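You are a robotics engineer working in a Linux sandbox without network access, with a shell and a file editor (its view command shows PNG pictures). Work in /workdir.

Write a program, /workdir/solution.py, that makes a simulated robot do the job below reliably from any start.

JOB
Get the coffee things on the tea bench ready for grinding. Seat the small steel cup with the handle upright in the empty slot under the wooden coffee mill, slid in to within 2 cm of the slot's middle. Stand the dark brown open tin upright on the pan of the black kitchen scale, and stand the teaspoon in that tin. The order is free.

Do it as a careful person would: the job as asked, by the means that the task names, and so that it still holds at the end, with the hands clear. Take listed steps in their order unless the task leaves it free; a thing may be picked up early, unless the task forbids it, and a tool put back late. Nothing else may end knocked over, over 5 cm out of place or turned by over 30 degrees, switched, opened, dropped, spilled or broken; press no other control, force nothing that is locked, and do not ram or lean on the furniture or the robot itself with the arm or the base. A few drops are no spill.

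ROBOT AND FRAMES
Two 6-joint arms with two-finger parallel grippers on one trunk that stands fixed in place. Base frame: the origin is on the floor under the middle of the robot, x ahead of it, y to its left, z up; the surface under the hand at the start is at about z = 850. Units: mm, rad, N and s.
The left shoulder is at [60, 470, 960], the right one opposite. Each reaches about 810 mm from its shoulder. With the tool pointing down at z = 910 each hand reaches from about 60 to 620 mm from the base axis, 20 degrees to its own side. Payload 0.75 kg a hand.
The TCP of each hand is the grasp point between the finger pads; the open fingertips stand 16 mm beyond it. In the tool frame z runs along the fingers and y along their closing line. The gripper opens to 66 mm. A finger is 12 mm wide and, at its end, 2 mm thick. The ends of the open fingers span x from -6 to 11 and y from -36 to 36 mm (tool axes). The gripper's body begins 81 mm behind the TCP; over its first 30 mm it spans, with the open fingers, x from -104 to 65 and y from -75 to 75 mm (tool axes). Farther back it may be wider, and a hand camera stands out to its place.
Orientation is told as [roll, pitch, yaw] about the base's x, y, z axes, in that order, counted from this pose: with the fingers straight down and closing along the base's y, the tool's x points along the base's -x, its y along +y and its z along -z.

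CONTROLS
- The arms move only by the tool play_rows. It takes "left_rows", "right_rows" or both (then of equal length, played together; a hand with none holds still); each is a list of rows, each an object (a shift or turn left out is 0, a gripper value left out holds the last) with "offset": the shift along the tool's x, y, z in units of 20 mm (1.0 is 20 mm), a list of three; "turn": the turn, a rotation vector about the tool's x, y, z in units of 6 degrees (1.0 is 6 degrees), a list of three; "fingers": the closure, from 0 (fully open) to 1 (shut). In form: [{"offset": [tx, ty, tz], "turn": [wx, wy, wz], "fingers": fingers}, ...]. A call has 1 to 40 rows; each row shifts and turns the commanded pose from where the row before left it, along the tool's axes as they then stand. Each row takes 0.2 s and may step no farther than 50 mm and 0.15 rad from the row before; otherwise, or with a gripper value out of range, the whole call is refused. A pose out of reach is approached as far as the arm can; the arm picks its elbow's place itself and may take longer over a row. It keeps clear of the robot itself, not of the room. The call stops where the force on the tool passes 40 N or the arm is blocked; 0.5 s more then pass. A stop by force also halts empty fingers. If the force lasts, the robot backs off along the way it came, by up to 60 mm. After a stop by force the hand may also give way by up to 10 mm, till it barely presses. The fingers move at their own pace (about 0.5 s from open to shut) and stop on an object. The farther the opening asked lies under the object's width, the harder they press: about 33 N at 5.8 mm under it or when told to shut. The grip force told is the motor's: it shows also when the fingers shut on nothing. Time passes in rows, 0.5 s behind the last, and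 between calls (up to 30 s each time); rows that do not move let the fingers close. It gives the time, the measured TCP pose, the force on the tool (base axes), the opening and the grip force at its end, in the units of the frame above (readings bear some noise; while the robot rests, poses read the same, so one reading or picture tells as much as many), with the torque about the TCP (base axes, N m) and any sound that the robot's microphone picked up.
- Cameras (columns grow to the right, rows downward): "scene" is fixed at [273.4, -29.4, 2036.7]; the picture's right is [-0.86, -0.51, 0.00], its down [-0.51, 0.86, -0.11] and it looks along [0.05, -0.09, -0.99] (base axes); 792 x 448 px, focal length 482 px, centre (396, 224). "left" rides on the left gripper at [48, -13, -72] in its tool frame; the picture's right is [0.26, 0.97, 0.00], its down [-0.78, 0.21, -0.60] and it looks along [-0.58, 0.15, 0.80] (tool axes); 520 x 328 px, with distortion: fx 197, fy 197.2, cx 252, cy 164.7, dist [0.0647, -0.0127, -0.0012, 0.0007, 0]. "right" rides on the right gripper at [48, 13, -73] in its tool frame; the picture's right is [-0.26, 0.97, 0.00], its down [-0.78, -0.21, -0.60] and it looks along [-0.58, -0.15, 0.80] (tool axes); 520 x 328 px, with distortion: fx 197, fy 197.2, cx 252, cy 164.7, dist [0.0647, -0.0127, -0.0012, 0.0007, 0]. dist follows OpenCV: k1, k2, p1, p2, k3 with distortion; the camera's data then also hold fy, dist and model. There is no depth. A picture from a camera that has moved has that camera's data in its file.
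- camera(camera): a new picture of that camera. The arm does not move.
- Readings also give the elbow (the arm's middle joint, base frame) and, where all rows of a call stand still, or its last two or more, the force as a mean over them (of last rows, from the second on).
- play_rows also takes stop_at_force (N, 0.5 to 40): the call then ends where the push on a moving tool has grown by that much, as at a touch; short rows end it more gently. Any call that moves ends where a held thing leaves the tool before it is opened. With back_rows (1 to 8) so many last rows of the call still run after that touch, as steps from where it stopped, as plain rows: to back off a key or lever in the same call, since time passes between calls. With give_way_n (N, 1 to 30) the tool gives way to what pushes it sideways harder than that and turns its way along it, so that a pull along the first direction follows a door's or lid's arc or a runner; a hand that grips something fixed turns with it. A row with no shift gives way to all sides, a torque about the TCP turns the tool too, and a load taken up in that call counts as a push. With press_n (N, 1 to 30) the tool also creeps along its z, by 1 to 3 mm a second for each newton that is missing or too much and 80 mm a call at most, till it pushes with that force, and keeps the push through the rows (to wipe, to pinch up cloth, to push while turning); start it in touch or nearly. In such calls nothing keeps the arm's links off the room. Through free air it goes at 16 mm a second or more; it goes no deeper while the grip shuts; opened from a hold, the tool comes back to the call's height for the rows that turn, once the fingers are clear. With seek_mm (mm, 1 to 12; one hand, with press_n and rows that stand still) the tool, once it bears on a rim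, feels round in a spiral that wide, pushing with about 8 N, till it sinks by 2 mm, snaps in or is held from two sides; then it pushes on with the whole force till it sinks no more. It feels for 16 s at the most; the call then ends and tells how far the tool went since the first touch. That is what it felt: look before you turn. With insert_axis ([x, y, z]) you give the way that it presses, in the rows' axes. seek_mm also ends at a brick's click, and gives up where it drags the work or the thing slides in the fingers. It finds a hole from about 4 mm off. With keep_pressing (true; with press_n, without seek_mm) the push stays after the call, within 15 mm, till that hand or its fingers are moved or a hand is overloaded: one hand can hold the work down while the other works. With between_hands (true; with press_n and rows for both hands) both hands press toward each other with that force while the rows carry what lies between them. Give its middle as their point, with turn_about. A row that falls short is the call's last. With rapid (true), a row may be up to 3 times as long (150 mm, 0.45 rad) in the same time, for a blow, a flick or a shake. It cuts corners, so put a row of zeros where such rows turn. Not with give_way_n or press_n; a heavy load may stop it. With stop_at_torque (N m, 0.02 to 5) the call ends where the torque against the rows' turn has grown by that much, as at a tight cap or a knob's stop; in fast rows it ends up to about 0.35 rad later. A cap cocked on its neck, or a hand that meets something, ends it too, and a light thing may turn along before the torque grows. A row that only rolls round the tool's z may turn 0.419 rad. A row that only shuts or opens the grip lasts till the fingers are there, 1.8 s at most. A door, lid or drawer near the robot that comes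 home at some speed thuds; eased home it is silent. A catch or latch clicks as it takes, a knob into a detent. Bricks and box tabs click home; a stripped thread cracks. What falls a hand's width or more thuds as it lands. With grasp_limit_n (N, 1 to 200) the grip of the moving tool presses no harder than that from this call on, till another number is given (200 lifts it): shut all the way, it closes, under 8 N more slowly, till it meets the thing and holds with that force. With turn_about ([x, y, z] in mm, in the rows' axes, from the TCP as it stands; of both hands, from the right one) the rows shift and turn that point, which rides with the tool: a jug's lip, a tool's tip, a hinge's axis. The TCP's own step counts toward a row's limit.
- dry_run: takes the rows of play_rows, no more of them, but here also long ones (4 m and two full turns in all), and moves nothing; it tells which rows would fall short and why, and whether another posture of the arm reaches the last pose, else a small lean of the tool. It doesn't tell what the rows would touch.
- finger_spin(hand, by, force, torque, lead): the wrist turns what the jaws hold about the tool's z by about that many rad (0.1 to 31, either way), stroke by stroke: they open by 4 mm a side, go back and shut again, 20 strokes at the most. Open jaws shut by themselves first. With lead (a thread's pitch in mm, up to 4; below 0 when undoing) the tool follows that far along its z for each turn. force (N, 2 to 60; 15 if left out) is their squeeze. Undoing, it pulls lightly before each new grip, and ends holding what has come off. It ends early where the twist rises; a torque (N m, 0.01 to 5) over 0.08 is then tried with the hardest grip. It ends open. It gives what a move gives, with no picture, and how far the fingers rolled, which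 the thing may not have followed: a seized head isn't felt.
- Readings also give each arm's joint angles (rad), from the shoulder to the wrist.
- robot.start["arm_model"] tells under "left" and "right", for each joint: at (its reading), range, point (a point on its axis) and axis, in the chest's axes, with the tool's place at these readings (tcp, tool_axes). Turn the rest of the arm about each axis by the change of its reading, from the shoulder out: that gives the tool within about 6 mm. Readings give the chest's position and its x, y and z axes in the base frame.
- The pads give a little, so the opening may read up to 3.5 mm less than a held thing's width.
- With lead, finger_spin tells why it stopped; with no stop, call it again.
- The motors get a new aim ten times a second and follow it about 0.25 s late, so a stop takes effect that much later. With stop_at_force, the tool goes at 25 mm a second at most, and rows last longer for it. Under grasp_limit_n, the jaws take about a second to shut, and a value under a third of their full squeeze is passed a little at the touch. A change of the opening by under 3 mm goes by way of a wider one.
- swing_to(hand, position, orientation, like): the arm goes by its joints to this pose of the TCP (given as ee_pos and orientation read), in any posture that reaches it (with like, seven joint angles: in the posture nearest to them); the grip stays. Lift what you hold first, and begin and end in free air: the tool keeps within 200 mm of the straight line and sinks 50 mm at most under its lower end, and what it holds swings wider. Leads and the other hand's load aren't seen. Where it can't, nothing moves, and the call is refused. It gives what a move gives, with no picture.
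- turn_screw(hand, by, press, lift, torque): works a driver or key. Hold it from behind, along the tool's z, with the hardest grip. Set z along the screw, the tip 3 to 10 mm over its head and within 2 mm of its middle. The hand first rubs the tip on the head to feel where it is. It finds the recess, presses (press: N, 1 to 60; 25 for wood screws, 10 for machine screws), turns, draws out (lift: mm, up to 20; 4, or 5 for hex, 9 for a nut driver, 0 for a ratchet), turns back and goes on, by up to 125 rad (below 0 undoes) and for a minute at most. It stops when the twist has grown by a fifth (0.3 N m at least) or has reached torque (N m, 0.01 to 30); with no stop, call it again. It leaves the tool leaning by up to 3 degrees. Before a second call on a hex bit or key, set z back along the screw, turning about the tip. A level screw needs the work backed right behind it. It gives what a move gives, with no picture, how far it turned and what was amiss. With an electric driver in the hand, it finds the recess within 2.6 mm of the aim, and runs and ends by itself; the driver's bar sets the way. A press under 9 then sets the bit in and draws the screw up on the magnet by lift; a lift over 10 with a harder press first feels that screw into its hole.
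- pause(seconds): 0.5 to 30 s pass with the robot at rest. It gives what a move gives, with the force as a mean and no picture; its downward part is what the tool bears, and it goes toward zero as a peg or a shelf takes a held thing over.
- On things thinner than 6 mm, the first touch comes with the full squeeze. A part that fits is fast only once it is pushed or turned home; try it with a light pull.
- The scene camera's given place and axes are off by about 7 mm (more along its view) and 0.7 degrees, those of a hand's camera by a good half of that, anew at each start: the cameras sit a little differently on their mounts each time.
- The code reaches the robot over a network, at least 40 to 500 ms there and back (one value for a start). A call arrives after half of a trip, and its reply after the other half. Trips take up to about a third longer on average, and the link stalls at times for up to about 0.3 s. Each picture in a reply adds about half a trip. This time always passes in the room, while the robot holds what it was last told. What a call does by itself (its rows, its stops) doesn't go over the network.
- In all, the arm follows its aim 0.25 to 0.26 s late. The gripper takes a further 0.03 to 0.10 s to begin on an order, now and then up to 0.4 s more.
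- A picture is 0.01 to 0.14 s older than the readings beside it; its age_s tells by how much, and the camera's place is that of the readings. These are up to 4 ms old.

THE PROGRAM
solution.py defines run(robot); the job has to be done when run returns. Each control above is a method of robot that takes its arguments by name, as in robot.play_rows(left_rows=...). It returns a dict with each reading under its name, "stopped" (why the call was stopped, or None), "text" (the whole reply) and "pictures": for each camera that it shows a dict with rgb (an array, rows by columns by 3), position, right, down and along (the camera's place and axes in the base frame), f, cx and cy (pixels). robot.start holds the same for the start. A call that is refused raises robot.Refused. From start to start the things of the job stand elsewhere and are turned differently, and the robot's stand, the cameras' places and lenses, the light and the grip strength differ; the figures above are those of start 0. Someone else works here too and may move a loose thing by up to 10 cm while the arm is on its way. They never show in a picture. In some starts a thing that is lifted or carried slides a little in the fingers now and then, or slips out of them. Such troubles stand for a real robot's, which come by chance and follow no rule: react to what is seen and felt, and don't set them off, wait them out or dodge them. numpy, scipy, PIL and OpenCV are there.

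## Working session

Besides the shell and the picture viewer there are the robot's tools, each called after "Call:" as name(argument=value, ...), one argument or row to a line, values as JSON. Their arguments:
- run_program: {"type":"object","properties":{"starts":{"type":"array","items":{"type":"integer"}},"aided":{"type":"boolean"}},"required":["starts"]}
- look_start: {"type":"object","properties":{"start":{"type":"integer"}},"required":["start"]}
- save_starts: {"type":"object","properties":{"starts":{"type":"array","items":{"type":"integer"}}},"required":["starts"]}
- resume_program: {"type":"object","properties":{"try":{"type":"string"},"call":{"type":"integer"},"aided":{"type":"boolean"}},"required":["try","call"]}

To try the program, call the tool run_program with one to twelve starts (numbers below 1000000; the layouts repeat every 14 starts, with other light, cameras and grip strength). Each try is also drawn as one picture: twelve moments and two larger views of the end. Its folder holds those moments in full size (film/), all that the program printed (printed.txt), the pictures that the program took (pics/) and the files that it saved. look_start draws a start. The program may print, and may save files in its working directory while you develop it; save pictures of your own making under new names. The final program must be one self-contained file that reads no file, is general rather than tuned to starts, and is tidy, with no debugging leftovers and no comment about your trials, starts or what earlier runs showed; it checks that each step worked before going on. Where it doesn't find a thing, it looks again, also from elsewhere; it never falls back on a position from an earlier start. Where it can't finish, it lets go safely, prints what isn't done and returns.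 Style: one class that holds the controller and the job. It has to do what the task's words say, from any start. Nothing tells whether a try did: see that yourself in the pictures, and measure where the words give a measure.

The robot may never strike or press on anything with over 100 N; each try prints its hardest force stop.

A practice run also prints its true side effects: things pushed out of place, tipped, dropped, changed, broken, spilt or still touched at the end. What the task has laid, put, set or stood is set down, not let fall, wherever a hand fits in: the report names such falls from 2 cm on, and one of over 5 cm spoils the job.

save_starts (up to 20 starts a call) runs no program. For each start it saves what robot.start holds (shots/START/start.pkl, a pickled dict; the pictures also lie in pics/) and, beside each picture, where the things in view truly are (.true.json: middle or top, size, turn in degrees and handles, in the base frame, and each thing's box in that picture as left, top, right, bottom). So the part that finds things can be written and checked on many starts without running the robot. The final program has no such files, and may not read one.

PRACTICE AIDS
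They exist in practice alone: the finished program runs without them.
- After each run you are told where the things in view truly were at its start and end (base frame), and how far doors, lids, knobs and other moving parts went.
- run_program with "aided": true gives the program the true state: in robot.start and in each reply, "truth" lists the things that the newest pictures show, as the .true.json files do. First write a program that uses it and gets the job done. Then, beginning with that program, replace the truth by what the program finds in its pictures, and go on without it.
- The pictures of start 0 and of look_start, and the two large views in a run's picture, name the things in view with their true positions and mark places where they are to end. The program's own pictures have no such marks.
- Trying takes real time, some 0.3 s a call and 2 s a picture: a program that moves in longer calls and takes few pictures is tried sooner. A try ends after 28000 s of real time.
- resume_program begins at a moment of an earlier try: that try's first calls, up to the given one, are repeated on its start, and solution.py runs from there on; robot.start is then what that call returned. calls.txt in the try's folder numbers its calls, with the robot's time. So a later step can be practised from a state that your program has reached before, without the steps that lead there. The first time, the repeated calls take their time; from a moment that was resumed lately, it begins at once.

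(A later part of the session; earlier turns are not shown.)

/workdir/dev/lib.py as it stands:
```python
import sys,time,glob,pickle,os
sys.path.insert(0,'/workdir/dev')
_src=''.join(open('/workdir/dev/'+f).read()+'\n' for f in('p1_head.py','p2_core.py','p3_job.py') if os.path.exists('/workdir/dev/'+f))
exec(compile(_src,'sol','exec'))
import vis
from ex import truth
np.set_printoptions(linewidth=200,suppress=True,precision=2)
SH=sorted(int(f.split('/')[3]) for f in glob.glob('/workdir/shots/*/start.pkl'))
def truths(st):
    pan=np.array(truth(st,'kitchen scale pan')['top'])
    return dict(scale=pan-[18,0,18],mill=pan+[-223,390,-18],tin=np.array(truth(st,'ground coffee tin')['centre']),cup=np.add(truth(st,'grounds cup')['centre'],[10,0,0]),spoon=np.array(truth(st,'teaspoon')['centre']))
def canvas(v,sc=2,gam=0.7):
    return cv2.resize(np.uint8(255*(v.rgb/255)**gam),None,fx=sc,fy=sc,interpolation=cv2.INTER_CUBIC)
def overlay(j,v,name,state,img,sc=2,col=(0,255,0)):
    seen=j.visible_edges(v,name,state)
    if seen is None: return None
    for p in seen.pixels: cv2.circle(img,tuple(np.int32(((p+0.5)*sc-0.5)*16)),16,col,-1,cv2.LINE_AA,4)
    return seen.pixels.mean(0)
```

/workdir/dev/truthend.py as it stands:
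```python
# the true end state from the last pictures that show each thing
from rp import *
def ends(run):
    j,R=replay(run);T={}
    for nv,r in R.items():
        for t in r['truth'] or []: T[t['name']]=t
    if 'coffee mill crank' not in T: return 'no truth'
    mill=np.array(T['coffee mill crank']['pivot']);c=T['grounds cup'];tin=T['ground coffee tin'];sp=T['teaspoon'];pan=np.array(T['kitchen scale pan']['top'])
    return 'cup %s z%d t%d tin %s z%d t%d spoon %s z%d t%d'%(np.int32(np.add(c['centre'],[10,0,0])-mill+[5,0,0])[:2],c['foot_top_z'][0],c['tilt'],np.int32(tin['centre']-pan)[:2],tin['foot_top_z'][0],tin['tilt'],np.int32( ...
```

```bash
cd /workdir/dev; cat p2_core.py
```

```text
class CoffeeJob:
    """The right arm's controller, its sight and the job. A step that goes wrong raises RuntimeError."""

    ARM_JOINTS = [0, 1, 3, 4, 5, 6]

    def __init__(self, robot):
        self.robot = robot
        start = robot.start
        model = start['arm_model']['right']
        chest = frame(start['chest position'], np.array(start['chest axes']).T)
        self.rest_joints, self.limits = (np.array(model[k])[self.ARM_JOINTS] for k in ('at', 'range'))
        self.pivots = carried(chest, model['point'])[self.ARM_JOINTS]
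        self.axes = unit(np.array(model['axis'])[self.ARM_JOINTS]) @ chest[:3, :3].T
        self.rest_tool = chest @ frame(model['tcp'], rotation(rotation_vector(np.array(model['tool_axes']).T)))
        self.shoulder = self.pivots[0]
        self.read(start)
        self.mount = np.linalg.inv(self.forward(self.joints)) @ self.stated_camera(start['pictures']['right'])

        self.things = {}
        self.done = set()
        self.setbacks = 0
        self.held = None
        self.trail = []
        self.way_out = [70 * UP]
        self.state = np.zeros(6 * len(SLOTS))
        self.spread = np.zeros((len(self.state),) * 2)
        self.loosen('joints', np.array([1.2, 1.0, 1.0, 3.0, 2.5, 3.5]) * DEG)
        self.loosen('mount', [4, 4, 4.5, 0.3 * DEG, 0.3 * DEG, 0.3 * DEG])
        self.loosen('scene', [8, 8, 14, 0.7 * DEG, 0.7 * DEG, 0.7 * DEG])
        self.seen_from = self.joints
        self.random = np.random.default_rng(0)

    # ---- the arm

    def read(self, reply):
        self.joints = np.array(reply['right_joint angles'])[self.ARM_JOINTS]
        self.opening = reply['right_gripper_width']
        self.force = np.array(reply['right_wrist_force'])
        self.left_hand = np.array(reply['left_ee_pos'])

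    def forward(self, joints, jacobian=False):
        links, lines = np.eye(4), []
        for pivot, axis, angle in zip(self.pivots, self.axes, joints - self.rest_joints):
            lines.append((carried(links, pivot), links[:3, :3] @ axis))
            turn = rotation(axis * angle)
            links = links @ frame(pivot - turn @ pivot, turn)
        tool = links @ self.rest_tool
        if not jacobian:
            return tool
        pivots, axes = np.array(lines).transpose(1, 0, 2)
        return tool, np.vstack([np.cross(axes, tool[:3, 3] - pivots).T, axes.T])

    def inverse(self, pose, joints):
        """Joint angles for the pose, starting from the given ones, and the miss in mm."""
        weights = np.array([1, 1, 1, 200, 200, 200])
        for _ in range(60):
            tool, jacobian = self.forward(joints, jacobian=True)
            miss, jacobian = weights * difference(tool, pose), weights[:, None] * jacobian
            if np.linalg.norm(miss) < 0.02:
                break
            step = np.linalg.solve(jacobian.T @ jacobian + 30 * np.eye(6), jacobian.T @ miss)
            joints = np.clip(joints + step * min(1, 0.4 / abs(step).max()), *self.limits.T)
        return joints, np.linalg.norm(miss)

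    def posture(self, *poses, bend=0.4):
        """Joint readings, elbow up, for the first pose, if the arm can go on from there through the others."""
        offsets = self.state[SLOTS['joints']]
        waist = heading_of(poses[0][:3, 3] - 200 * poses[0][:3, 2] - self.shoulder)
        for roll in (0.0, 2.0, -2.0):
            joints, readings = np.array([waist, 0.2, 1.5, 0.0, 1.2, roll]), []
            for pose in poses:
                joints, miss = self.inverse(pose, joints)
                margin = np.minimum(joints - offsets - self.limits[:, 0], self.limits[:, 1] - joints + offsets)
                if miss > 1 or margin.min() < 0.06 or joints[2] < bend:
                    break
                readings.append(joints - offsets)
            else:
                return readings[0]
        return None

    def tool(self):
        """Where the tool truly is."""
        return self.forward(self.joints + self.state[SLOTS['joints']])

    def play(self, rows, hand='right'):
        try:
            reply = self.robot.play_rows(**{f'{hand}_rows': rows})
        except self.robot.Refused as refusal:
            raise RuntimeError(f'a move was refused ({refusal})') from None
        self.read(reply)
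        if self.held and self.opening < GRIPPED[self.held][0]:
            self.leave()
            raise RuntimeError('it slipped out of the fingers')
        if reply['stopped']:
            raise RuntimeError(f"a move was stopped ({reply['stopped']})")

    def stow_left_hand(self):
        """Take the idle hand to its own side, out of the right arm's way."""
        axes = np.array(self.robot.start['arm_model']['left']['tool_axes'])
        for _ in range(3):
            if self.left_hand[1] > LEFT_REST[1] - 80:
                return
            for shift, count in (((LEFT_REST - self.left_hand) * UP, 5), ((LEFT_REST - self.left_hand) * (1 - UP), 30)):
                self.play([{'offset': (axes @ shift / count / 20).tolist()}] * count, 'left')
        raise RuntimeError('the left hand is in the way')

    def follow(self, path, speed):
        """Play a path of read poses, given as a function of 0..1, easing in and out."""
        probes = [path(t) for t in np.linspace(0, 1, 13)]
        steps = np.array([difference(a, b) for a, b in zip(probes, probes[1:])])
        seconds = 12 * max(np.linalg.norm(steps[:, :3], axis=1).max() / speed,
                           np.linalg.norm(steps[:, 3:], axis=1).max() / min(0.65, speed / 160))
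        times = np.linspace(0, 1, int(np.ceil(1.25 * seconds / 0.2 + 1e-6)) + 1)
        poses = [path(t) for t in (times + (1 - np.cos(np.pi * times)) / 2 * 0.7) / 1.7]
        rows = []
        for a, b in zip(poses, poses[1:]):
            step = np.linalg.inv(a) @ b
            rows.append({'offset': (step[:3, 3] / 20).tolist(),
                         'turn': (rotation_vector(step[:3, :3]) / (6 * DEG)).tolist()})
        for first in range(0, len(rows), 40):
            self.play(rows[first:first + 40])

    def go(self, pose, speed=100, within=4.0, tries=4):
        """Move the tool straight to a true pose, and again while friction leaves it short."""
        offsets = self.state[SLOTS['joints']]
        joints, miss = self.inverse(pose, self.joints + offsets)
        if miss > 15:
            raise RuntimeError('a pose is out of reach')
        self.trail.append(pose)
        goal = self.forward(joints - offsets)
        for _ in range(tries):
            start = self.forward(self.joints)
            gap = difference(start, goal)
            if np.linalg.norm(gap[:3]) < within and np.linalg.norm(gap[3:]) < within * 0.7 * DEG:
                return
            self.follow(lambda t: nudged(start, gap[:3] * t, gap[3:] * t), speed)
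        if np.linalg.norm(difference(self.forward(self.joints), goal)[:3]) > 25:
            raise RuntimeError('the arm fell short')

    def arc(self, pose):
        """The path of read poses on which the joints turn evenly to a true pose, kept from sagging."""
        start, goal = self.joints, self.posture(pose)
        if goal is None:
            raise RuntimeError('a pose is out of reach')
        heights = [self.forward(joints)[2, 3] for joints in (start, goal)]

        def path(t):
            tool = self.forward(start + (goal - start) * t)
            return nudged(tool, UP * max(0, np.interp(t, (0, 1), heights) - tool[2, 3]))

        return path

    def swing(self, pose, speed=140, within=10):
        """Move to a true pose by the joints, for large turns in free air."""
        self.follow(self.arc(pose), speed)
        self.go(pose, within=within, tries=2)

    def set_fingers(self, opening):
        self.play([{'fingers': max(0.0, 1 - opening / FULL_OPENING)}])

    def touch_down(self, expected, beyond=12):
        """Lower the tool in short steps till something bears it, about at the expected height, and ease off.

        Friction first holds the joints back as a touch would. Once the tool sinks freely,
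        a small rise of the force or a small lag tells the touch.
        """
        spot, lag, free_force = self.tool(), 0.0, None
        for _ in range(28):
            start, before = self.forward(self.joints), self.tool()
            step = np.clip(0.5 * (before[2, 3] - expected - 2), 1.5, 5)
            drift = difference(before, spot)[:2]
            shift = np.r_[0.5 * drift * (np.linalg.norm(drift) > 2), -step]
            self.follow(lambda t: nudged(start, shift * t), 25)
            above = self.tool()[2, 3] - expected
            lag += step - (before[2, 3] - expected - above)
            if before[2, 3] - expected - above > 0.7 * step:
                lag, free_force = 0.0, self.force[2]
            touched = free_force is not None and above < 6 and (lag > 4 or self.force[2] > free_force + 3.5)
            if touched or above < -beyond or lag > 16 or self.force[2] > 24:
                break
        start = self.forward(self.joints)
        self.follow(lambda t: nudged(start, UP * np.clip(lag, 2.5, 4) * t), 25)

    # ---- the filter

    def loosen(self, name, deviations):
        """Widen the spread of six numbers of the state. A held thing turns about the fingertips."""
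        root = np.diag(np.array(deviations, float))
        if name == self.held:
            root[:3, 3:] = np.cross(root[3:, 3:], self.relative(name)[:3, 3] - PINCH).T
        self.spread[SLOTS[name], SLOTS[name]] += root @ root.T

    def suppose(self, name, pose, deviations):
        """Start anew on a thing's pose: in the base frame, or in the tool's while it is held."""
        self.things[name] = pose
        self.state[SLOTS[name]] = self.spread[SLOTS[name]] = self.spread[:, SLOTS[name]] = 0
        self.loosen(name, deviations)

    def suppose_standing(self, name, pose, off, turned=4 * DEG):
        self.suppose(name, pose, [off, off, 0.4, 0.003, 0.003, turned])

    def relative(self, name, state=None):
        change = (self.state if state is None else state)[SLOTS[name]]
        return nudged(self.things[name], change[:3], change[3:])

    def pose(self, name):
        return self.tool() @ self.relative(name) if name == self.held else self.relative(name)

    def place(self, name):
        return self.pose(name)[:3, 3]

    def in_camera(self, view, name, state):
        """A thing's pose in the frame of the view's camera, or the base's for the name None."""
        tool = self.forward(view.joints + state[SLOTS['joints']])
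        error = state[SLOTS['mount' if view.on_hand else 'scene']]
        camera = nudged(self.mount if view.on_hand else view.stated, error[:3], error[3:])
        from_base = np.linalg.inv(tool @ camera if view.on_hand else camera)
        if name is None:
            return from_base
        if name == 'fingers':
            return from_base @ tool
        return from_base @ (tool if name == self.held else np.eye(4)) @ self.relative(name, state)

    # ---- sight

    @staticmethod
    def stated_camera(picture):
        axes = np.array([picture['right'], picture['down'], picture['along']]).T
        return frame(picture['position'], rotation(rotation_vector(axes)))

    def take(self, camera, reply=None):
        """A picture freed of distortion, with its gradients of lightness and of blueness."""
        picture = (reply or self.robot.camera(camera=camera))['pictures'][camera]
        view = SimpleNamespace(on_hand=camera == 'right', stated=self.stated_camera(picture), opening=self.opening,
                               focal=np.array([picture['f'], picture.get('fy', picture['f'])]),
                               centre=np.array([picture['cx'], picture['cy']]), rgb=np.float32(picture['rgb']))
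        view.inside = np.ones(view.rgb.shape[:2], np.uint8)
        if 'dist' in picture:
            matrix = np.vstack([np.c_[np.diag(view.focal), view.centre], UP])
            maps = cv2.initUndistortRectifyMap(matrix, np.array(picture['dist'], float), None, matrix,
                                               view.inside.shape[::-1], cv2.CV_32FC1)
            view.rgb = cv2.remap(view.rgb, *maps, cv2.INTER_CUBIC, borderMode=cv2.BORDER_REPLICATE).clip(0, 255)
            view.inside = cv2.remap(view.inside, *maps, cv2.INTER_NEAREST)
        view.inside = view.clear = cv2.erode(view.inside, np.ones((5, 5), np.uint8), borderValue=0)
        smooth = cv2.GaussianBlur(view.rgb, (0, 0), 0.8)
        view.tones = np.dstack([view.rgb.mean(2), 350 * (smooth[..., 2] - smooth[..., 0]) / (smooth.sum(2) + 90)])
        view.fine, view.coarse = (np.dstack([cv2.Sobel(cv2.GaussianBlur(view.tones, (0, 0), blur), -1, *order) / 8
                                             for order in ((1, 0), (0, 1))]) for blur in (0.8, 1.6))
        if view.on_hand:
            self.joints = self.inverse(view.stated @ np.linalg.inv(self.mount), self.joints)[0]
        view.joints = self.joints
        moved = min(1.0, np.linalg.norm(self.joints - self.seen_from) / 0.8)
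        self.loosen('joints', (0.15 + 0.85 * moved) * np.array([0.35, 0.4, 0.5, 0.6, 0.5, 0.7]) * DEG)
        self.seen_from = self.joints
        if view.on_hand:
            if view.opening > 60:
                self.observe(view, 'fingers', 0.5)
            self.mask_fingers(view)
        return view

    @staticmethod
    def pixels(view, points):
        return points[..., :2] / points[..., 2:].clip(3) * view.focal + view.centre

    def mask_fingers(self, view):
        tool, clear = self.in_camera(view, 'fingers', self.state), view.inside.copy()
        for part in FINGER_PARTS:
            for side in (-1, 1):
                corners = self.pixels(view, carried(tool, (part + [0, view.opening / 2, 0]) * [1, side, 1]))
                cv2.fillConvexPoly(clear, cv2.convexHull(np.int32(corners.round())), 0)
        view.clear = cv2.erode(clear, np.ones((7, 7), np.uint8))

    def hidden(self, view, points, names, state):
        """Which of the points, given in the camera's frame, lie behind one of the named things."""
        behind = np.zeros(len(points), bool)
        for name in names:
            back = np.linalg.inv(self.in_camera(view, name, state))
            for solid in SOLIDS[name]:
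                behind |= blocked(solid, back[:3, 3], carried(back, points))
        return behind

    def visible_edges(self, view, name, state, margin=0):
        """The thing's edge samples in view, or within `margin` pixels of it, and how the state moves them."""
        pose = self.in_camera(view, name, state)
        rows = outline(name, np.linalg.inv(pose)[:3, 3], view.opening, name == self.held)
        points = carried(pose, rows[:, :3])
        clear = cv2.dilate(view.clear, np.ones((2 * margin + 1,) * 2, np.uint8))
        shown = (points[:, 2] > 15) & (sampled(clear, self.pixels(view, points)[:, None])[:, 0] > 0)
        if name != 'fingers':
            shown &= ~self.hidden(view, points, [n for n in self.things if not n == name == 'spoon'], state)
        if shown.sum() < 14:
            return None
        rows, points = rows[shown], points[shown]
        pixels = self.pixels(view, points)
        along, toward = (self.pixels(view, points + 0.1 * rows[:, k:k + 3] @ pose[:3, :3].T) - pixels for k in (3, 6))
        normals = unit(along)[:, ::-1] * [1, -1]
        normals *= np.where((normals * toward).sum(1) < 0, -1, 1)[:, None]
        motion, numbers = np.zeros((len(state), len(rows), 3)), np.arange(len(state))
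        for part in {'joints', 'mount' if view.on_hand else 'scene', name} & set(SLOTS):
            for i in numbers[SLOTS[part]]:
                motion[i] = carried(self.in_camera(view, name, state + 1e-4 * (numbers == i)), rows[:, :3]) - points
        slopes = self.pixels(view, points + motion) - pixels
        return SimpleNamespace(points=points, pixels=pixels, normals=normals, kinds=rows[:, 9:],
                               motion=1e4 * motion.transpose(1, 2, 0), slopes=1e4 * slopes.transpose(1, 2, 0),
                               noise=np.hypot(0.6, 0.4 * view.focal[0] / points[:, 2]))

    @staticmethod
    def contrast(view, gradients, seen, pixels):
        """How strongly the picture shows each edge sample's kind of edge at the given pixels."""
        values = sampled(gradients, pixels)
        across = values[..., :2] * seen.normals[:, None, :1] + values[..., 2:] * seen.normals[:, None, 1:]
        light, blue = across[..., 0], across[..., 1]
        strength = np.select([seen.kinds == LIGHTER, seen.kinds == PALER], [light, np.maximum(light, blue)],
                             np.hypot(light, 0.6 * blue))
        return strength.clip(0) * (sampled(view.clear, pixels) > 0)

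    def match(self, view, seen, pixels, reach):
        """Offset along its normal to the edge near each sample, and that edge's clarity from 0 to 1."""
        offsets = np.arange(-reach - 0.5, reach + 0.6, 0.5)
        line = pixels[:, None] + offsets[:, None] * seen.normals[:, None]
        along = seen.normals[:, None, ::-1] * [1, -1]
        strength = sum(self.contrast(view, view.fine, seen, line + k * along) for k in (-1.5, 0, 1.5)) / 3
        before, middle, after = strength[:, :-2], strength[:, 1:-1], strength[:, 2:]
        peaks = (middle >= before) & (middle > after) & (middle > 0.8) & (before > 0) & (after > 0)
        merit = peaks * np.sqrt(middle) * np.exp(-0.5 * (offsets[1:-1] / (0.8 * reach)) ** 2)
        best = np.arange(len(pixels)), merit.argmax(1)
        a, b, c = before[best], middle[best], after[best]
        found = merit[best] > 0
        return found * (offsets[1:-1][best[1]] + 0.25 * (a - c) / np.minimum(a - 2 * b + c, -1e-6)), found * b / (b + 2)

    def settle(self, view, name, start):
        """Pull the state from `start` onto the nearby edges. Gives how well they agree, the state and its spread."""
        seen, state = self.visible_edges(view, name, start), start
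        if seen is None:
            return 0.0, self.state, self.spread
        rates = np.einsum('nij,ni->nj', seen.slopes, seen.normals)
        for reach in (3, 2.5, 2.5):
            offsets, clarity = self.match(view, seen, seen.pixels + seen.slopes @ (state - start), reach)
            weights = clarity / (seen.noise ** 2 + 0.5 * offsets ** 2) * min(1, 50 / len(rates))
            information = rates.T @ (rates * weights[:, None])
            spread = np.linalg.solve(np.eye(len(state)) + self.spread @ information, self.spread)
            state = self.state + spread @ rates.T @ (weights * (offsets + rates @ (state - self.state)))
        agreement = np.minimum(1, 1.3 * clarity) * np.exp(-0.5 * offsets ** 2 / (0.6 + seen.noise ** 2))
        return agreement.sum() / (len(rates) + 3), state, (spread + spread.T) / 2

    def fit(self, view, name):
        """The best fit of a thing's outline within the present spread: its quality, state and spread."""
        seen = self.visible_edges(view, name, self.state, 15)
        if seen is None:
            return 0.0, self.state, self.spread
        values, vectors = np.linalg.eigh(self.spread)
        root = vectors * np.sqrt(values.clip(1e-14))
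        _, sizes, modes = np.linalg.svd((seen.slopes @ root).reshape(-1, len(root)), full_matrices=False)
        modes, jitter = modes[:6], np.minimum(0.6, 1.5 * np.sqrt(len(seen.points)) / sizes[:6])
        motion = seen.motion @ root @ modes.T
        guesses = self.random.normal(0, 1.3, (6000, 6)) * np.linspace(0, 1, 6000)[:, None] ** 0.2
        for width, count in ((2.5, 24), (1, 12), (1, 6), (1, 6)):
            pixels = self.pixels(view, seen.points[:, None] + (motion @ guesses.T).swapaxes(1, 2))
            strength = self.contrast(view, view.coarse, seen, pixels)
            merit = (strength / (strength + 3)).sum(0) / (sampled(view.clear, pixels).sum(0) + 0.25 * len(pixels))
            leaders = []
            for guess in guesses[np.argsort(0.002 * (guesses ** 2).sum(1) - merit)[:400]]:
                if len(leaders) < count and all(np.linalg.norm((guess - other) / jitter) > 3 for other in leaders):
                    leaders.append(guess)
            guesses = np.vstack([leaders, *(self.random.normal(g, width * jitter, (150, 6)) for g in leaders)])

        def surprise(state):
            return np.sum((modes @ np.linalg.solve(root, state - self.state)) ** 2)

        fits = [self.settle(view, name, self.state + root @ modes.T @ guess) for guess in [np.zeros(6)] + leaders]
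        best = max(fits, key=lambda fit: fit[0] - 0.004 * surprise(fit[1]))
        quality, state, spread = self.settle(view, name, self.settle(view, name, best[1])[1])
        return quality - 0.005 * max(0.0, surprise(state) - 15), state, spread

    def observe(self, view, name, least, *slacks):
        """Take in what the view shows of a thing, if its outline fits well enough within one of the slacks."""
        before, best = self.spread, (least, self.state, self.spread)
        freedom = np.array(PLAY[name] if name == self.held else (1, 1, 0, 0, 0, 1)) * [1, 1, 1, DEG, DEG, DEG]
        for slack in slacks or [0]:
            self.spread = before.copy()
            if slack:
                self.loosen(name, freedom * slack)
            quality, state, spread = self.fit(view, name)
            best = max(best, (quality - 0.004 * slack, state, spread), key=lambda fit: fit[0])
            if quality > 0.7:
                break
        _, self.state, self.spread = best
        return best[0] > least

    def colour_maps(self, view, height, xs, ys):
        """The picture laid onto a level plane, as degrees of the colours in LOOKS."""
        base = self.in_camera(view, None, self.state)

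        def laid(z):
            grid = np.stack([*np.meshgrid(xs, ys, indexing='ij'), np.full((len(xs), len(ys)), z)], -1)
            points = carried(base, grid)
            pixels = self.pixels(view, points)
            hidden = self.hidden(view, points.reshape(-1, 3), self.things, self.state).reshape(grid.shape[:2])
            return sampled(view.rgb, pixels), (sampled(view.clear, pixels) > 0) & ~hidden

        rgb, known = laid(BENCH)
        if known.sum() < 100:
            return None
        rgb = rgb[known]
        bench = np.median(rgb[rgb.sum(1) >= np.percentile(rgb.sum(1), 55)], axis=0)
        rgb, known = laid(height)
        rgb = np.float32(rgb / bench)
        light, total = rgb.mean(2), rgb.sum(2) + 0.3
        blue, red = (rgb[..., 2] - rgb[..., 0]) / total, (rgb[..., 0] - rgb[..., 1]) / total
        around = cv2.medianBlur(np.uint8((128 + 1000 * blue).clip(0, 255)), 17) / 1000 - 0.128
        maps = {'dark': ramp(light, 0.45, 0.3), 'black': ramp(light, 0.24, 0.14), 'light': ramp(light, 0.3, 0.5),
                'brown': ramp(red, 0.015, 0.045), 'green': ramp(red, -0.005, -0.03),
                'steel': ramp(blue, 0.005, 0.035) * ramp(light, 0.15, 0.3),
                'dull': ramp(blue, -0.02, 0.0) * ramp(light, 0.12, 0.22) * ramp(light, 0.85, 0.65),
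                'bluer': ramp(blue - around, 0.005, 0.04) * ramp(light, 0.3, 0.45)}
        maps['grey'] = np.maximum(maps['dull'], maps['steel'] * ramp(light, 1.05, 0.9))
        maps['shiny'] = maps['steel'] * ramp(light, 0.2, 0.55)
        maps['bench'] = (1 - maps['bluer']) * ramp(light, 0.5, 0.7)
        maps.update({'not ' + colour: 1 - values for colour, values in list(maps.items())})
        return {colour: np.float32(np.where(known, values, 0.3)) for colour, values in maps.items()}

    def candidates(self, view, name):
        """The places that look most like the thing standing on the bench, best first, with their likeness."""
        height, headings, regions = LOOKS[name]
        cell = 2.0 if name == 'spoon' else 2.5
        xs, ys = np.arange(150, 810, cell), np.arange(-600, 260, cell)
        maps = self.colour_maps(view, BENCH + height, xs, ys)
        if maps is None:
            return []
        span = np.arange(-(size := 70 if name == 'scale' else 46), size + 1) * cell
        x, y = np.meshgrid(span, span, indexing='ij')
        scores = []
        for heading in np.radians(headings):
            u, v = x * np.cos(heading) + y * np.sin(heading), y * np.cos(heading) - x * np.sin(heading)
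            score = 1.0
            for colour, region in regions:
                kernel = np.float32(region(u, v, np.hypot(x, y)))
                score = score * cv2.filter2D(maps[colour], -1, kernel / kernel.sum(), borderType=cv2.BORDER_CONSTANT)
            scores.append(score)
        best, turns, found = np.max(scores, 0), np.argmax(scores, 0), []
        grid = np.stack([*np.meshgrid(xs, ys, indexing='ij'), np.full(best.shape, BENCH + 8)], -1)
        best[np.linalg.norm((grid - self.shoulder)[..., :2], axis=-1) > REACH] = 0
        best[self.gaps(grid, set(self.things) & {'mill', 'scale'}) < 0] = 0
        for _ in range(6):
            spot = np.unravel_index(best.argmax(), best.shape)
            found.append((float(best[spot]), standing(grid[spot] - 8 * UP, headings[turns[spot]] * DEG)))
            best[np.linalg.norm(grid - grid[spot], axis=-1) < 40] = 0
        return found
```

```bash
cd /workdir/dev; head -c 29000 p3_job.py
```

```text
    # ---- finding the things

    def handle_marks(self, view, state, turns):
        """For each turn of the cup, how much paler its handle's place is than what lies on its three sides."""
        patches = [[u + du, v + dv, 43] for u, v in ((-50, 0), (-50, -18), (-50, 18), (-68, 0))
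                   for du in (-3, 0, 3) for dv in (-3, 0, 3)]
        pose = self.in_camera(view, 'cup', state)
        points = np.array([carried(pose @ standing(0, turn), patches) for turn in turns])
        pixels = self.pixels(view, points)
        tones = sampled(view.tones, pixels).reshape(len(turns), 4, -1, 2).mean(2) * [1, 3]
        marks = (tones[:, :1] - tones[:, 1:]).max(2).min(1)
        covered = self.hidden(view, points.reshape(-1, 3), set(self.things) - {'cup'}, state).reshape(len(turns), -1)
        # Where another thing covers the place, the handle may well be there.
        return np.where(covered.mean(1) > 0.15, 20, marks) * sampled(view.clear, pixels).all(1)

    def try_place(self, view, name, pose):
        """Fit a thing's outline about a pose. The round cup is tried at each turn where a handle seems to show."""
        def fitted(guess):
            self.suppose_standing(name, guess, 9 if view.on_hand else 5, 5 * DEG)
            quality, state, _ = self.fit(view, name)
            return quality, guess, state

        fit = fitted(pose)
        if name != 'cup':
            return fit
        turns, rivals = np.radians(np.arange(-180, 180, 3)), [(0.0, (0.0, *fit[1:]))]
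        pose, marks = self.relative(name, fit[2]), self.handle_marks(view, fit[2], turns)
        for _ in range(3):
            if marks.max() < 12:
                break
            turn = turns[marks.argmax()]
            marks[np.cos(turns - turn) > 0.9] = 0
            fit = fitted(pose @ standing(0, turn))
            mark = self.handle_marks(view, fit[2], turns[abs(turns) < 7 * DEG]).max()
            if mark > 12:
                rivals.append((fit[0] + 0.002 * min(mark, 50), fit))
        return max(rivals, key=lambda rival: rival[0])[1]

    def find(self, view, name, candidates):
        """Settle on the candidate that fits best by colours and outline, if any of them fits."""
        fits, faint, known = [], name == 'spoon', self.pose(name) if name in self.things else None
        for likeness, pose in candidates:
            if likeness > (0.03 if faint else 0.15):
                quality, pose, state = self.try_place(view, name, pose)
                del self.things[name]
                merit = likeness * quality ** 2
                if quality > 0.62 if view.on_hand else quality > 0.4 and merit > (0.007 if faint else 0.1):
                    fits.append((merit, pose, state))
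        if fits:
            _, pose, state = max(fits, key=lambda fit: fit[0])
            self.suppose_standing(name, pose, 60, 9 * DEG)
            _, self.state, self.spread = self.settle(view, name, state)
        elif known is not None:
            self.suppose_standing(name, known, 8)

    def overlooking(self, spot):
        """A pose from which the hand's camera looks down on a spot of the bench."""
        poses = [hand_pose(spot, self.bearing(spot), lean * DEG, IN_SIGHT) for lean in (-15, 5, 25)]
        return next((pose for pose in poses if self.posture(pose) is not None), poses[-1])

    def lookouts(self):
        """Cameras to search with, and poses that keep the hand out of their way or carry them over the bench."""
        yield 'scene', hand_pose(np.array([280.0, -490.0, 1120.0]), -15 * DEG, 0)
        yield 'scene', hand_pose(np.array([130.0, -200.0, 1120.0]), 70 * DEG, 0)
        for x, y in ((400, -300), (300, -150), (440, -110), (560, -220), (300, -380), (480, -440), (260, -20)):
            yield 'right', self.overlooking(np.array([x, y, BENCH]))

    def survey(self, *needed):
        """Search from one lookout after another till the places of the needed things are known.

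        After repeated setbacks the search begins at another lookout.
        """
        lookouts, first = list(self.lookouts()), max(0, self.setbacks - 1)
        for camera, pose in lookouts[first:] + lookouts[:first]:
            if all(name in self.things for name in needed):
                break
            self.travel(pose)
            view = self.take(camera)
            for name in LOOKS:
                if name not in self.things and name not in self.done:
                    self.find(view, name, self.candidates(view, name))
        for name in needed:
            if name not in self.things:
                raise RuntimeError(f'the {name} is nowhere to be seen')

    def raised(self, name):
        """Whether a thing is known to stand on the scale or in the mill."""
        return name in ('tin', 'cup') and name in self.things and self.place(name)[2] > BENCH + 6

    def confirm(self, view, name):
        """Find a thing anew in a hand picture, near where it was, or else have it searched for."""
        if not self.observe(view, name, FIT[name], 2.5, 10):
            if name != self.held and not self.raised(name):
                del self.things[name]
            raise RuntimeError(f'the {name} is not where it was')

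    def look(self, name, *others):
        """Confirm a thing in a new picture, and take in what shows of the others. Gives how far off it was."""
        view = self.take('right')
        before = np.linalg.inv(self.tool()) @ self.pose(name)
        self.confirm(view, name)
        for other in others:
            if other in self.things:
                self.observe(view, other, 0.62, 2)
        return np.linalg.norm(difference(before, np.linalg.inv(self.tool()) @ self.pose(name))[:3])

    def inspect(self, name, base, pose):
        """Look from a pose at a thing and at what it stands on. Gives the view, or None if the thing is gone."""
        self.set_fingers(FULL_OPENING)
        self.travel(pose)
        view = self.take('right')
        if base in self.things:
            self.confirm(view, base)
        if self.observe(view, name, 0.48, 2.5, 10, 25):
            return view
        del self.things[name]
        self.done.discard(name)
        return None

    # ---- steps that all things share

    def bearing(self, position):
        return heading_of(position - self.shoulder)

    def gaps(self, points, names):
        """About how far each of the points lies from the named things."""
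        gaps = [np.full(points.shape[:-1], 99.0)]
        for name in names:
            local = carried(np.linalg.inv(self.pose(name)), points)
            gaps += [(local @ solid[:, :3].T + solid[:, 3]).max(-1) for solid in SOLIDS[name]]
        return np.min(gaps, 0)

    def within(self, name, position):
        """A position in a thing's own frame."""
        return carried(np.linalg.inv(self.pose(name)), position)

    def aloft(self, pose):
        """The pose at the height where nothing is in the way, leaning outward if the arm would fall short."""
        across = np.cross(level(self.bearing(pose[:3, 3])), UP)
        poses = [nudged(pose, UP * max(0, TRAVEL_HEIGHT - pose[2, 3]), across * lean * DEG) for lean in (0, 12, 24, 36)]
        return next((high for high in poses if self.posture(high, bend=0.65) is not None), poses[-1])

    def travel(self, pose):
        """Go to a pose: straight if it is close by, else up, across and down."""
        gap = difference(self.tool(), pose)
        if np.linalg.norm(gap[:3]) > 45 or np.linalg.norm(gap[3:]) > 20 * DEG:
            self.go(self.aloft(self.tool()), within=10, tries=2)
            self.swing(self.aloft(pose))
        self.go(pose, within=8)

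    def clear_swing(self, pose):
        """Whether the hand and what it holds can swing to a pose without coming near anything."""
        path = self.arc(pose)
        error = self.tool() @ np.linalg.inv(path(0))
        shape = np.vstack([HAND_POINTS, carried(self.relative(self.held), np.linspace(-SPOON_TIP, SPOON_TIP, 6))])
        points = np.array([carried(error @ path(t), shape) for t in np.linspace(0, 1, 30)])
        return self.gaps(points, set(self.things) - {self.held}).min() > 25

    def approach(self, name, grips, stops, *others):
        """Close in on the first free one of the poses `grips()`, by stops (back, up, less lean) with a look at each."""
        def way(choice):
            pose = grips()[choice]
            return [nudged(pose, up * UP - back * np.cross(pose[:3, 1], UP), lean * pose[:3, 1])
                    for back, up, lean in stops]

        def free(poses):
            points = np.array([carried(pose, HAND_POINTS) for pose in poses])
            return self.gaps(points, self.things).min() > 6 and self.posture(*poses) is not None

        choice = next((c for c in range(len(grips())) if free(way(c))), None)
        if choice is None:
            raise RuntimeError(f'the hand cannot get at the {name}')
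        self.travel(way(choice)[0])
        self.look(name, *others)
        for number in range(1, len(stops)):
            for _ in range(3):
                if not free(way(choice)[number:]):
                    raise RuntimeError(f'the way to the {name} is no longer free')
                self.go(way(choice)[number], 60, 3)
                if self.look(name, *others) < 7:
                    break
            else:
                raise RuntimeError(f'the {name} does not stay in place')
        return grips()[choice]

    def take_hold(self, name, pinched):
        """Shut the fingers on a point of the thing. They draw it into their middle and square it."""
        tool, pose = self.tool(), self.pose(name)
        point = carried(pose, pinched)
        if name != 'tin':
            askew = np.arcsin(pose[:3, 0] @ tool[:3, 1]) * np.sign(pose[:3, 1] @ tool[:3, 1])
            pose = standing(pose[:3, 3], heading_of(pose[:3, 0]) - askew)
            pose = nudged(pose, point - carried(pose, pinched))
        relative = np.linalg.inv(tool) @ pose
        self.set_fingers(0)
        self.play([{}, {}])
        if not GRIPPED[name][0] < self.opening < GRIPPED[name][1]:
            raise RuntimeError(f'the fingers missed the {name}')
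        self.held, self.trail = name, [tool]
        self.suppose(name, nudged(relative, [0, -carried(relative, pinched)[1], 0]), np.zeros(6))
        turns = {'tin': (3, 3, 3), 'cup': (2, 2, 3), 'spoon': (2, 2, 1.5)}[name]
        self.loosen(name, [2, 0.7, 2, *np.radians(turns)])

    def holding(self, position, heading):
        """The tool pose, with this heading, that holds the thing at a position, as upright as the reach allows."""
        tool = np.linalg.inv(self.relative(self.held))
        if tilt_of(tool) < 106 * DEG:
            raise RuntimeError(f'the {self.held} has turned too far in the fingers')
        upright = standing(position, heading + np.pi / 2 - heading_of(tool[:3, 1]))
        poses = [nudged(upright, UP * TIN_RADIUS * lean, np.cross(level(heading), UP) * lean) @ tool
                 for lean in np.radians([0, 4, 8, 12, 16, 20])]
        return next((pose for pose in poses if self.posture(pose, bend=0.5) is not None), poses[0])

    def carry(self, goal, radius):
        """Take the held thing, level, to where the tool pose `goal` has it, around whatever is in the way."""
        start, relative = self.tool(), self.relative(self.held)
        shape = np.vstack([HAND_POINTS, carried(relative, ring(radius, -8, 0, 12)[:, :3])])
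        way = difference(start, goal)
        others = [name for name in self.things if name not in (self.held, 'scale', 'spoon')]
        parts = np.linspace(0, 1, 10)[:, None]

        def cost(corner):
            total = 0.0
            for a, b in ((np.zeros(6), corner), (corner, way)):
                points = np.array([carried(nudged(start, d[:3], d[3:]), shape) for d in a + parts * (b - a)])
                shortfall = (22 - self.gaps(points, others).min(1)).clip(0)
                total += np.linalg.norm((b - a)[:3]) * (1 + np.mean(shortfall ** 2) / 40)
            return total

        corners = [np.r_[x, y, way[2:] / 2] for x in np.linspace(min(0, way[0]), max(0, way[0]) + 60, 7)
                   for y in np.linspace(min(0, way[1]) - 80, max(0, way[1]) + 80, 9)]
        corner = min([way / 2] + corners, key=cost)
        for stop in (corner, way):
            self.go(nudged(start, stop[:3], stop[3:]), 70, 6)

    def support(self, position):
        """The height of the surface under a position."""
        for name, half, top in (('scale', SCALE_HALF, PAN_MIDDLE), ('mill', MILL_HALF, SLOT_MIDDLE)):
            if name in self.things and all(abs(self.within(name, position)[:2]) < half):
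                return BENCH + top[2]
        return BENCH

    def leave(self):
        """From now on take the thing that was held to stand on what is under it."""
        name, pose = self.held, self.pose(self.held)
        self.held = None
        foot = [*pose[:2, 3], self.support(pose[:3, 3])]
        self.suppose_standing(name, standing(foot, heading_of(pose[:3, 0])), 3)

    def let_go(self):
        """Open the fingers and draw the hand away."""
        if self.held:
            self.leave()
        self.set_fingers(max(self.opening, 36))
        while self.way_out:
            self.go(nudged(self.tool(), self.way_out.pop(0)), 60, 10, tries=2)
        self.way_out = [70 * UP]

    def put_back(self):
        """Take the held thing back the way it came and set it down."""
        self.play([{}, {}])
        self.trail = self.trail[:-1] or self.trail
        while len(self.trail) > 1:
            *earlier, pose = self.trail
            (self.go if np.linalg.norm(difference(self.tool(), pose)[3:]) < 1 else self.swing)(pose, 70)
            self.trail, self.way_out = earlier, [70 * UP]
        first = self.trail[0]
        self.go(nudged(first, 12 * UP), 50)
        self.touch_down(first[2, 3])

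    def recover(self, name):
        """Get the hand empty and clear after a step went wrong. The thing will be looked for anew."""
        for attempt in range(4):
            try:
                if self.held and attempt < 3:
                    self.put_back()
                self.let_go()
                break
            except RuntimeError as trouble:
                print(f'While getting clear, {trouble}.')
        if not self.raised(name):
            self.things.pop(name, None)

    # ---- the tin

    def view_of_tin(self):
        tin = self.place('tin')
        return hand_pose(tin + 215 * UP - 125 * level(self.bearing(tin)), self.bearing(tin), 22 * DEG)

    def tin_is_done(self):
        self.survey('scale')
        return (self.raised('tin') and self.inspect('tin', 'scale', self.view_of_tin())
                and abs(self.within('scale', self.place('tin')) - PAN_MIDDLE).max() < 30)

    def fetch_tin(self):
        def rim_point():
            tin = self.place('tin')
            return tin + 33 * level(self.bearing(tin) - np.pi / 2) + UP * (TIN_HEIGHT - 10)

        def grips():
            return [hand_pose(rim_point(), self.bearing(self.place('tin')) + turn * DEG, lean * DEG, [2, 0, 4])
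                    for turn in (0, 12, -12) for lean in (30, 15, 42)]

        self.survey('scale', 'tin')
        self.set_fingers(FULL_OPENING)
        self.travel(self.view_of_tin())
        self.look('tin', 'scale')
        self.set_fingers(40)
        self.approach('tin', grips, [(80, 70, 0), (28, 45, 0), (0, 0, 0)], 'scale')
        self.take_hold('tin', self.within('tin', rim_point()))

    def deliver_tin(self):
        def over_pan(*offset):
            spot = carried(self.pose('scale'), PAN_MIDDLE + offset)
            return self.holding(spot, self.bearing(spot))

        tin = self.place('tin')
        self.go(self.holding([*tin[:2], BENCH + PAN_MIDDLE[2] + 20], self.bearing(tin)), 50)
        self.look('tin', 'scale')
        # It comes in over the display, clear of the tare button.
        self.carry(over_pan(-175, 10, 20), TIN_RADIUS)
        self.look('tin', 'scale')
        self.go(over_pan(-6, 0, 18), 70, 6)
        self.look('tin', 'scale')
        self.go(over_pan(-4, 0, 12), 50, 6)
        self.touch_down(over_pan(-4, 0, 0)[2, 3])
        self.way_out = [55 * UP - 20 * level(self.bearing(self.place('tin')))]
        self.let_go()

    # ---- the cup

    def view_of_slot(self, back=150, up=70):
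        mill = self.pose('mill')
        return hand_pose(carried(mill, [-back, 0, up]), heading_of(mill[:3, 0]), 58 * DEG)

    def cup_is_done(self):
        self.survey('mill')
        return (self.raised('cup') and self.inspect('cup', 'mill', self.view_of_slot())
                and np.linalg.norm(self.within('mill', self.place('cup')) - SLOT_MIDDLE) < 12)

    def fetch_cup(self):
        def grips():
            cup = self.pose('cup')
            return [hand_pose(carried(cup, CUP_HANDLE), heading_of(cup[:3, 0]) + turn * DEG, 58 * DEG, PINCH)
                    for turn in (0, 7, -7, 14, -14, 22, -22)]

        self.survey('mill', 'cup')
        self.set_fingers(FULL_OPENING)
        if self.setbacks % 2 and not self.raised('cup'):
            self.travel(self.overlooking(self.place('cup')))
            self.find(self.take('right'), 'cup', [(1.0, self.pose('cup'))])
        # The mill is measured first, from where the hand will stand with the cup, which then hides most of it.
        self.travel(self.view_of_slot(170, 110))
        self.look('mill')
        self.go(self.view_of_slot())
        self.look('mill')
        self.set_fingers(46)
        self.approach('cup', grips, [(60, 80, 22 * DEG), (40, 35, 0), (16, 12, 0), (0, 0, 0)])
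        self.take_hold('cup', CUP_HANDLE)

    def deliver_cup(self):
        def in_line(back, up, aside=0):
            mill = self.pose('mill')
            return self.holding(carried(mill, SLOT_MIDDLE + [-back, -aside, up]), heading_of(mill[:3, 0]))

        cup = self.pose('cup')
        self.go(self.holding([*cup[:2, 3], BENCH + 22], heading_of(cup[:3, 0])), 50)
        self.look('cup')
        # From here on the arm only stretches and sinks: friction would hold back a joint that has to turn round.
        self.carry(in_line(123, 20, 9), CUP_RADIUS)
        self.way_out = [15 * UP - 70 * self.pose('mill')[:3, 0]]
        for back, up in ((117, 14), (90, 13), (62, 12), (32, 10), (0, 7)):
            self.look('cup', 'mill')
            self.go(in_line(back, up), 40, 3)
        self.look('cup', 'mill')
        self.touch_down(in_line(0, 0)[2, 3])
        self.let_go()

    # ---- the spoon

    def spoon_is_done(self):
        """Whether something light shows in the tin's black opening."""
        self.survey('tin')
        view = 'spoon' not in self.things and self.inspect('tin', 'scale', self.view_of_tin())
        if not view:
            return False
        grid = np.mgrid[-27:28, -27:28, TIN_HEIGHT:TIN_HEIGHT + 1].reshape(3, -1).T
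        points = carried(self.in_camera(view, 'tin', self.state), grid[np.hypot(*grid.T[:2]) < 27])
        light = sampled(view.rgb.mean(2), self.pixels(view, points)[:, None]) / np.percentile(view.rgb, 90)
        return np.percentile(light, 98) > np.median(light) + 0.12

    def fetch_spoon(self):
        pinched = np.array([-36.0, 0.0, 0.0])

        def grips():
            spoon = self.pose('spoon')
            return [hand_pose(carried(spoon, pinched), heading_of(-spoon[:3, 0]) + turn * DEG, lean * DEG, FINGERTIP)
                    for turn in (0, 8, -8, 16, -16) for lean in (-12, -22)]

        self.survey('tin', 'spoon')
        self.set_fingers(34)
        grip = self.approach('spoon', grips, [(80, 110, 0), (50, 60, 0), (15, 35, 0), (0, 14, 0)])
        self.touch_down(grip[2, 3])
        self.take_hold('spoon', pinched)

    def deliver_spoon(self):
        def over_tin(back, up, tilt=22):
            """The tool pose that has the spoon's tip, pointing down and a little back, at this place."""
            tin, spoon = self.place('tin'), self.relative('spoon')
            lean = np.arctan2(spoon[0, 0], spoon[2, 0]) - tilt * DEG
            tip = tin - back * level(self.bearing(tin)) + UP * up
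            return hand_pose(tip, self.bearing(tin), lean, carried(spoon, SPOON_TIP))

        self.go(nudged(self.tool(), UP * 32), 50, 6)
        self.observe(self.take('right'), 'spoon', FIT['spoon'], 2.5, 10)
        # It is turned round low over the bench where nothing is in the way.
        low = over_tin(300, self.tool()[2, 3] - 16 - self.place('tin')[2], 90)
        if self.clear_swing(low):
            self.swing(low)
            self.go(over_tin(180, 85, 30), within=8)
        else:
            self.travel(over_tin(180, 85, 30))
        self.look('tin', 'scale', 'spoon')
        self.go(over_tin(75, TIN_HEIGHT + 40), within=8)
        self.go(over_tin(-3, TIN_HEIGHT + 35), 60, 3)
        self.way_out = [45 * UP, 45 * UP - 70 * level(self.bearing(self.place('tin')))]
        self.go(over_tin(0, TIN_HEIGHT - 20), 50, 3)
        self.go(over_tin(12, TIN_FLOOR + 16), 50, 3)
        self.touch_down(over_tin(12, TIN_FLOOR)[2, 3], beyond=3)
        self.let_go()
        del self.things['spoon']

    # ---- the job

    def see_to(self, name, is_done, fetch, deliver):
        """Bring a thing to its place and see that it is there, in several attempts if need be."""
        for attempt in range(ATTEMPTS + 1):
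            self.setbacks = attempt
            try:
                self.stow_left_hand()
                if is_done():
                    self.done.add(name)
                    return
                self.done.discard(name)
                if attempt < ATTEMPTS:
                    fetch()
                    deliver()
            except RuntimeError as trouble:
                print(f'With the {name}, {trouble}.')
                self.done.discard(name)
                self.recover(name)

    def run(self):
        steps = [('tin', self.tin_is_done, self.fetch_tin, self.deliver_tin),
                 ('cup', self.cup_is_done, self.fetch_cup, self.deliver_cup),
                 ('spoon', self.spoon_is_done, self.fetch_spoon, self.deliver_spoon)]
        self.take('right', self.robot.start)
        # The second round makes sure that everything still holds.
        for step in steps + steps:
            self.see_to(*step)
        try:
            self.travel(hand_pose(RIGHT_REST, 15 * DEG, 15 * DEG))
        except RuntimeError as trouble:
            print(f'While drawing back, {trouble}.')
        undone = [goal for name, goal in GOALS.items() if name not in self.done]
        print('Not done: ' + '; '.join(undone) + '.' if undone else 'The coffee things are ready.')


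def run(robot):
    CoffeeJob(robot).run()
```

```bash
cd /workdir/dev; tail -c +29001 p3_job.py
```

```text
(no output)
```

```bash
cd /workdir/dev; cat wrap.py; ls /workdir | head -80; python3 rep.py '033*' | cut -c1-330
```

```text
# logging wrapper for practice runs
from lib import *
import lib,copy,traceback
def fmt(a,d=0): return '['+' '.join('%.*f'%(d,x) for x in np.ravel(a))+']'
NOSCENE=();TWIST=0
class Spy:
    def __init__(s,r,job): s.r=r;s.job=job;s.start=r.start;s.Refused=r.Refused;s.n=0;s.truth=r.start.get('truth');s.last=r.start;s.calls=[]
    def __getattr__(s,k):
        def call(**kw):
            o=getattr(s.r,k)(**kw);s.n+=1
            if o.get('truth'): s.truth=o['truth']
            if k=='camera': s.pic=o['pictures'][kw['camera']]
            if 'time' in o: s.last=o
            if k=='play_rows' and 'right_rows' in kw: s.calls.append(dict(n=s.n,rows=kw['right_rows'],q=np.array(o['right_joint angles'])[[0,1,3,4,5,6]],F=np.r_[o['right_wrist_force'],o['right_wrist_torque']],stopped=o['stopped'],held=s.job.held,t=o['time']))
            return o
        return call
class Dev(CoffeeJob):
    def __init__(s,robot):
        s.f=open('dev.txt','w');s.nv=0;s.recs=[];s.img=None;s.trace=[];s.fits=[]
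        super().__init__(Spy(robot,s))
    def log(s,*a): print(s.robot.n,*a,file=s.f,flush=True)
    def flush(s):
        if s.img is not None: cv2.imwrite('v%03d.jpg'%s.nv,s.img[...,::-1],[1,92])
    def take(s,camera,reply=None):
        s.flush();s.nv+=1;s.img=None;s.line=0
        v=super().take(camera,reply);v.pic=reply['pictures'][camera] if reply else s.robot.pic;v.camera=camera;v.nv=s.nv
        s.sc=1 if v.on_hand else 2;s.img=canvas(v,s.sc);cv2.putText(s.img,'v%d'%s.nv,(3,14),0,0.5,(255,255,0))
        s.recs.append(dict(nv=s.nv,camera=camera,pic=v.pic,joints=v.joints,opening=v.opening,truth=s.robot.truth,fits=[],n=s.robot.n))
        s.log('PIC v%d'%s.nv,camera);return v
    def observe(s,v,name,least,*slacks):
        pre=dict(name=name,least=least,slacks=slacks,things=dict(s.things),state=s.state.copy(),spread=s.spread.copy(),held=s.held)
        s.fits=[];ok=super().observe(v,name,least,*slacks);q,state=max(s.fits,key=lambda f:f[0])
        if ok: state=s.state.copy();q=[f[0] for f in s.fits if np.array_equal(f[1],state)][0]
        if name!='fingers':
            s.recs[-1]['fits'].append(dict(pre,q=q,post=state.copy(),ok=ok))
            overlay(s,v,name,state,s.img,s.sc,(0,255,0) if ok else (255,0,0));s.line+=1
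            cv2.putText(s.img,'%s %.2f'%(name,q),(3,14+14*s.line),0,0.45,(255,255,0))
            P=s.pose(name);a=s.in_camera(v,name,pre['state']);b=s.in_camera(v,name,state)
            if q>0 or len(slacks)>1: s.log('  see',name,'held' if name==s.held else '','q %.2f'%q,'OK' if ok else 'no','slack',slacks[len(s.fits)-1],'moved %.1f'%np.linalg.norm(a[:3,3]-b[:3,3]),'at',fmt(P[:3,3]),'hd %.0f tilt %.1f'%(np.degrees(heading_of(P[:3,0])),np.degrees(tilt_of(P))),'dq',fmt(np.degrees(s.state[:6]),1),fmt([f[0] for f in s.fits],2))
        return ok
    def fit(s,v,name):
        r=super().fit(v,name);s.fits.append((r[0],r[1].copy()));return r
    def find(s,v,name,c):
        if not v.on_hand and name in NOSCENE: return
        s.recs[-1].setdefault('finds',[]).append(dict(name=name,things=dict(s.things),state=s.state.copy(),spread=s.spread.copy(),held=s.held))
        s.fits=[];s.cands=c;super().find(v,name,c);ok=name in s.things
        if ok and TWIST and name=='cup' and not v.on_hand: s.things['cup']=s.things['cup']@standing(0,TWIST*DEG)
        if ok: overlay(s,v,name,s.state,s.img,s.sc)
        s.log('  find',name,ok,*((fmt(s.place(name)),'hd %.0f'%np.degrees(heading_of(s.pose(name)[:3,0]))) if ok else ()),'like',fmt([c[0] for c in s.cands],2),'q',fmt([f[0] for f in s.fits],2))
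    def spoon_is_done(s):
        s.streak=None;r=super().spoon_is_done()
        if s.streak is not None: s.log('streak',bool(r),fmt(s.streak,2))
        return r
    def play(s,rows,*a):
        try: super().play(rows,*a)
        finally:
            o=s.robot.last;s.trace.append((s.tool()[2,3],s.force[2]))
            if o.get('stopped'): s.log('STOP',o['stopped'],fmt(s.force))
    def go(s,pose,*a,**k):
        n=s.robot.n
        try: super().go(pose,*a,**k)
        finally:
            d=difference(pose,s.tool())
            if s.robot.n>n: s.log('go',fmt(pose[:3,3]),'calls',s.robot.n-n,'err',fmt(d[:3],1),fmt(np.degrees(d[3:]),1),'F',fmt(s.force),'w %.1f'%s.opening,'t %.0f'%s.robot.last['time'],'q45',fmt(s.joints[3:5],2))
    def touch_down(s,*a,**k):
        s.trace=[];super().touch_down(*a,**k);s.log('touch_down',' '.join('%.1f/%.0f'%(z-a[0],f) for z,f in s.trace))
    def set_fingers(s,w):
        super().set_fingers(w);s.log('fingers',w,'-> %.1f'%s.opening,'grip',s.robot.last['right_grip_force'])
def _mark(k):
    def m(s,*a,**kw):
        s.log('==',k,*[x for x in a if isinstance(x,(str,list))][:1]);return getattr(CoffeeJob,k)(s,*a,**kw)
    return m
for k in dir(CoffeeJob):
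    if k.startswith(('fetch_','deliver_','recover','let_go','carry','inspect','put_back','see_to')): setattr(Dev,k,_mark(k))
def run(robot):
    j=Dev(robot)
    try: j.run()
    except Exception: traceback.print_exc(limit=-3,file=sys.stdout);traceback.print_exc(file=j.f)
    finally:
        j.flush();pickle.dump(dict(start={k:v for k,v in robot.start.items()},recs=j.recs,calls=j.robot.calls),open('recs.pkl','wb'))
__pycache__
dev
pics
runs
shots
show_truth.py
solution.py
start0
033_start223 w5.1 | td0.9/12>0.6/2 | w19.1 | v17:: the held thing left the tool; the commanded pose is now the mea | RECOVER | w19.1 | td0.5/7>0.5/4 | td2.5/13>2.6/10 | w8.2 | td4.2/2>3.9/-4 | Fmax 34@189 | q4 0.0
    end cup [4 0] z862 t0 tin [ 7 -4] z868 t0 spoon [10  2] z923 t56
    low tin 0.70@6 scale 0.78@8 tinH 0.65@9 mill 0.79@32 cup 0.68@42 cupH 0.82@28 spoon 0.70@35 spoonH 0.72@39
033_start224 w5.1 | td0.4/6>0.3/0 | w19.2 | td2.4/6>1.2/3 | td1.5/20>1.0/14 | v28:: the force on the tool passed its limit at 40 N (the readings ar | RECOVER | td-1.7/11>-1.7/4 | w8.3 | td11.0/6>10.2/-0 | Fmax 29@112 | q4 0.0
    end cup [4 2] z862 t0 tin [ 1 -2] z868 t0 spoon [18  4] z928 t64
    low tin 0.64@6 scale 0.80@8 tinH 0.65@7 mill 0.76@19 cup 0.75@15 cupH 0.81@22 spoon 0.73@26 spoonH 0.74@36
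033_start225 w3.8 | td0.2/10>-0.1/-1 | w19.1 | v17:cupH q0.74 OK d21.3 | v17:: the held thing left the tool; the commanded pose is now the mea | RECOVER | w19.1 | td1.3/5>1.3/3 | td2.2/15>1.8/8 | w8.4 | td13.1/5>10.9/2 | Fmax 28@27 | q4 0.0
    end cup [3 2] z862 t0 tin [-2 -4] z868 t0 spoon [17  2] z927 t62
    low tin 0.64@6 scale 0.74@8 tinH 0.65@7 mill 0.71@28 cup 0.68@33 cupH 0.74@17 spoon 0.70@35 spoonH 0.76@39
033_start226 w4.4 | v7:tinH q0.61 OK d17.4 | td-10.0/14>-9.8/-2 | w19.1 | td0.1/8>-0.6/2 | td1.4/18>1.5/11 | w8.3 | td-5.1/6>-5.6/3 | Fmax 34@61 | q4 0.0
    end cup [3 2] z862 t0 tin [-1  0] z868 t0 spoon [15  4] z926 t60
    low tin 0.67@6 scale 0.71@8 tinH 0.61@7 mill 0.76@19 cup 0.71@13 cupH 0.78@22 spoon 0.67@28 spoonH 0.73@30
```

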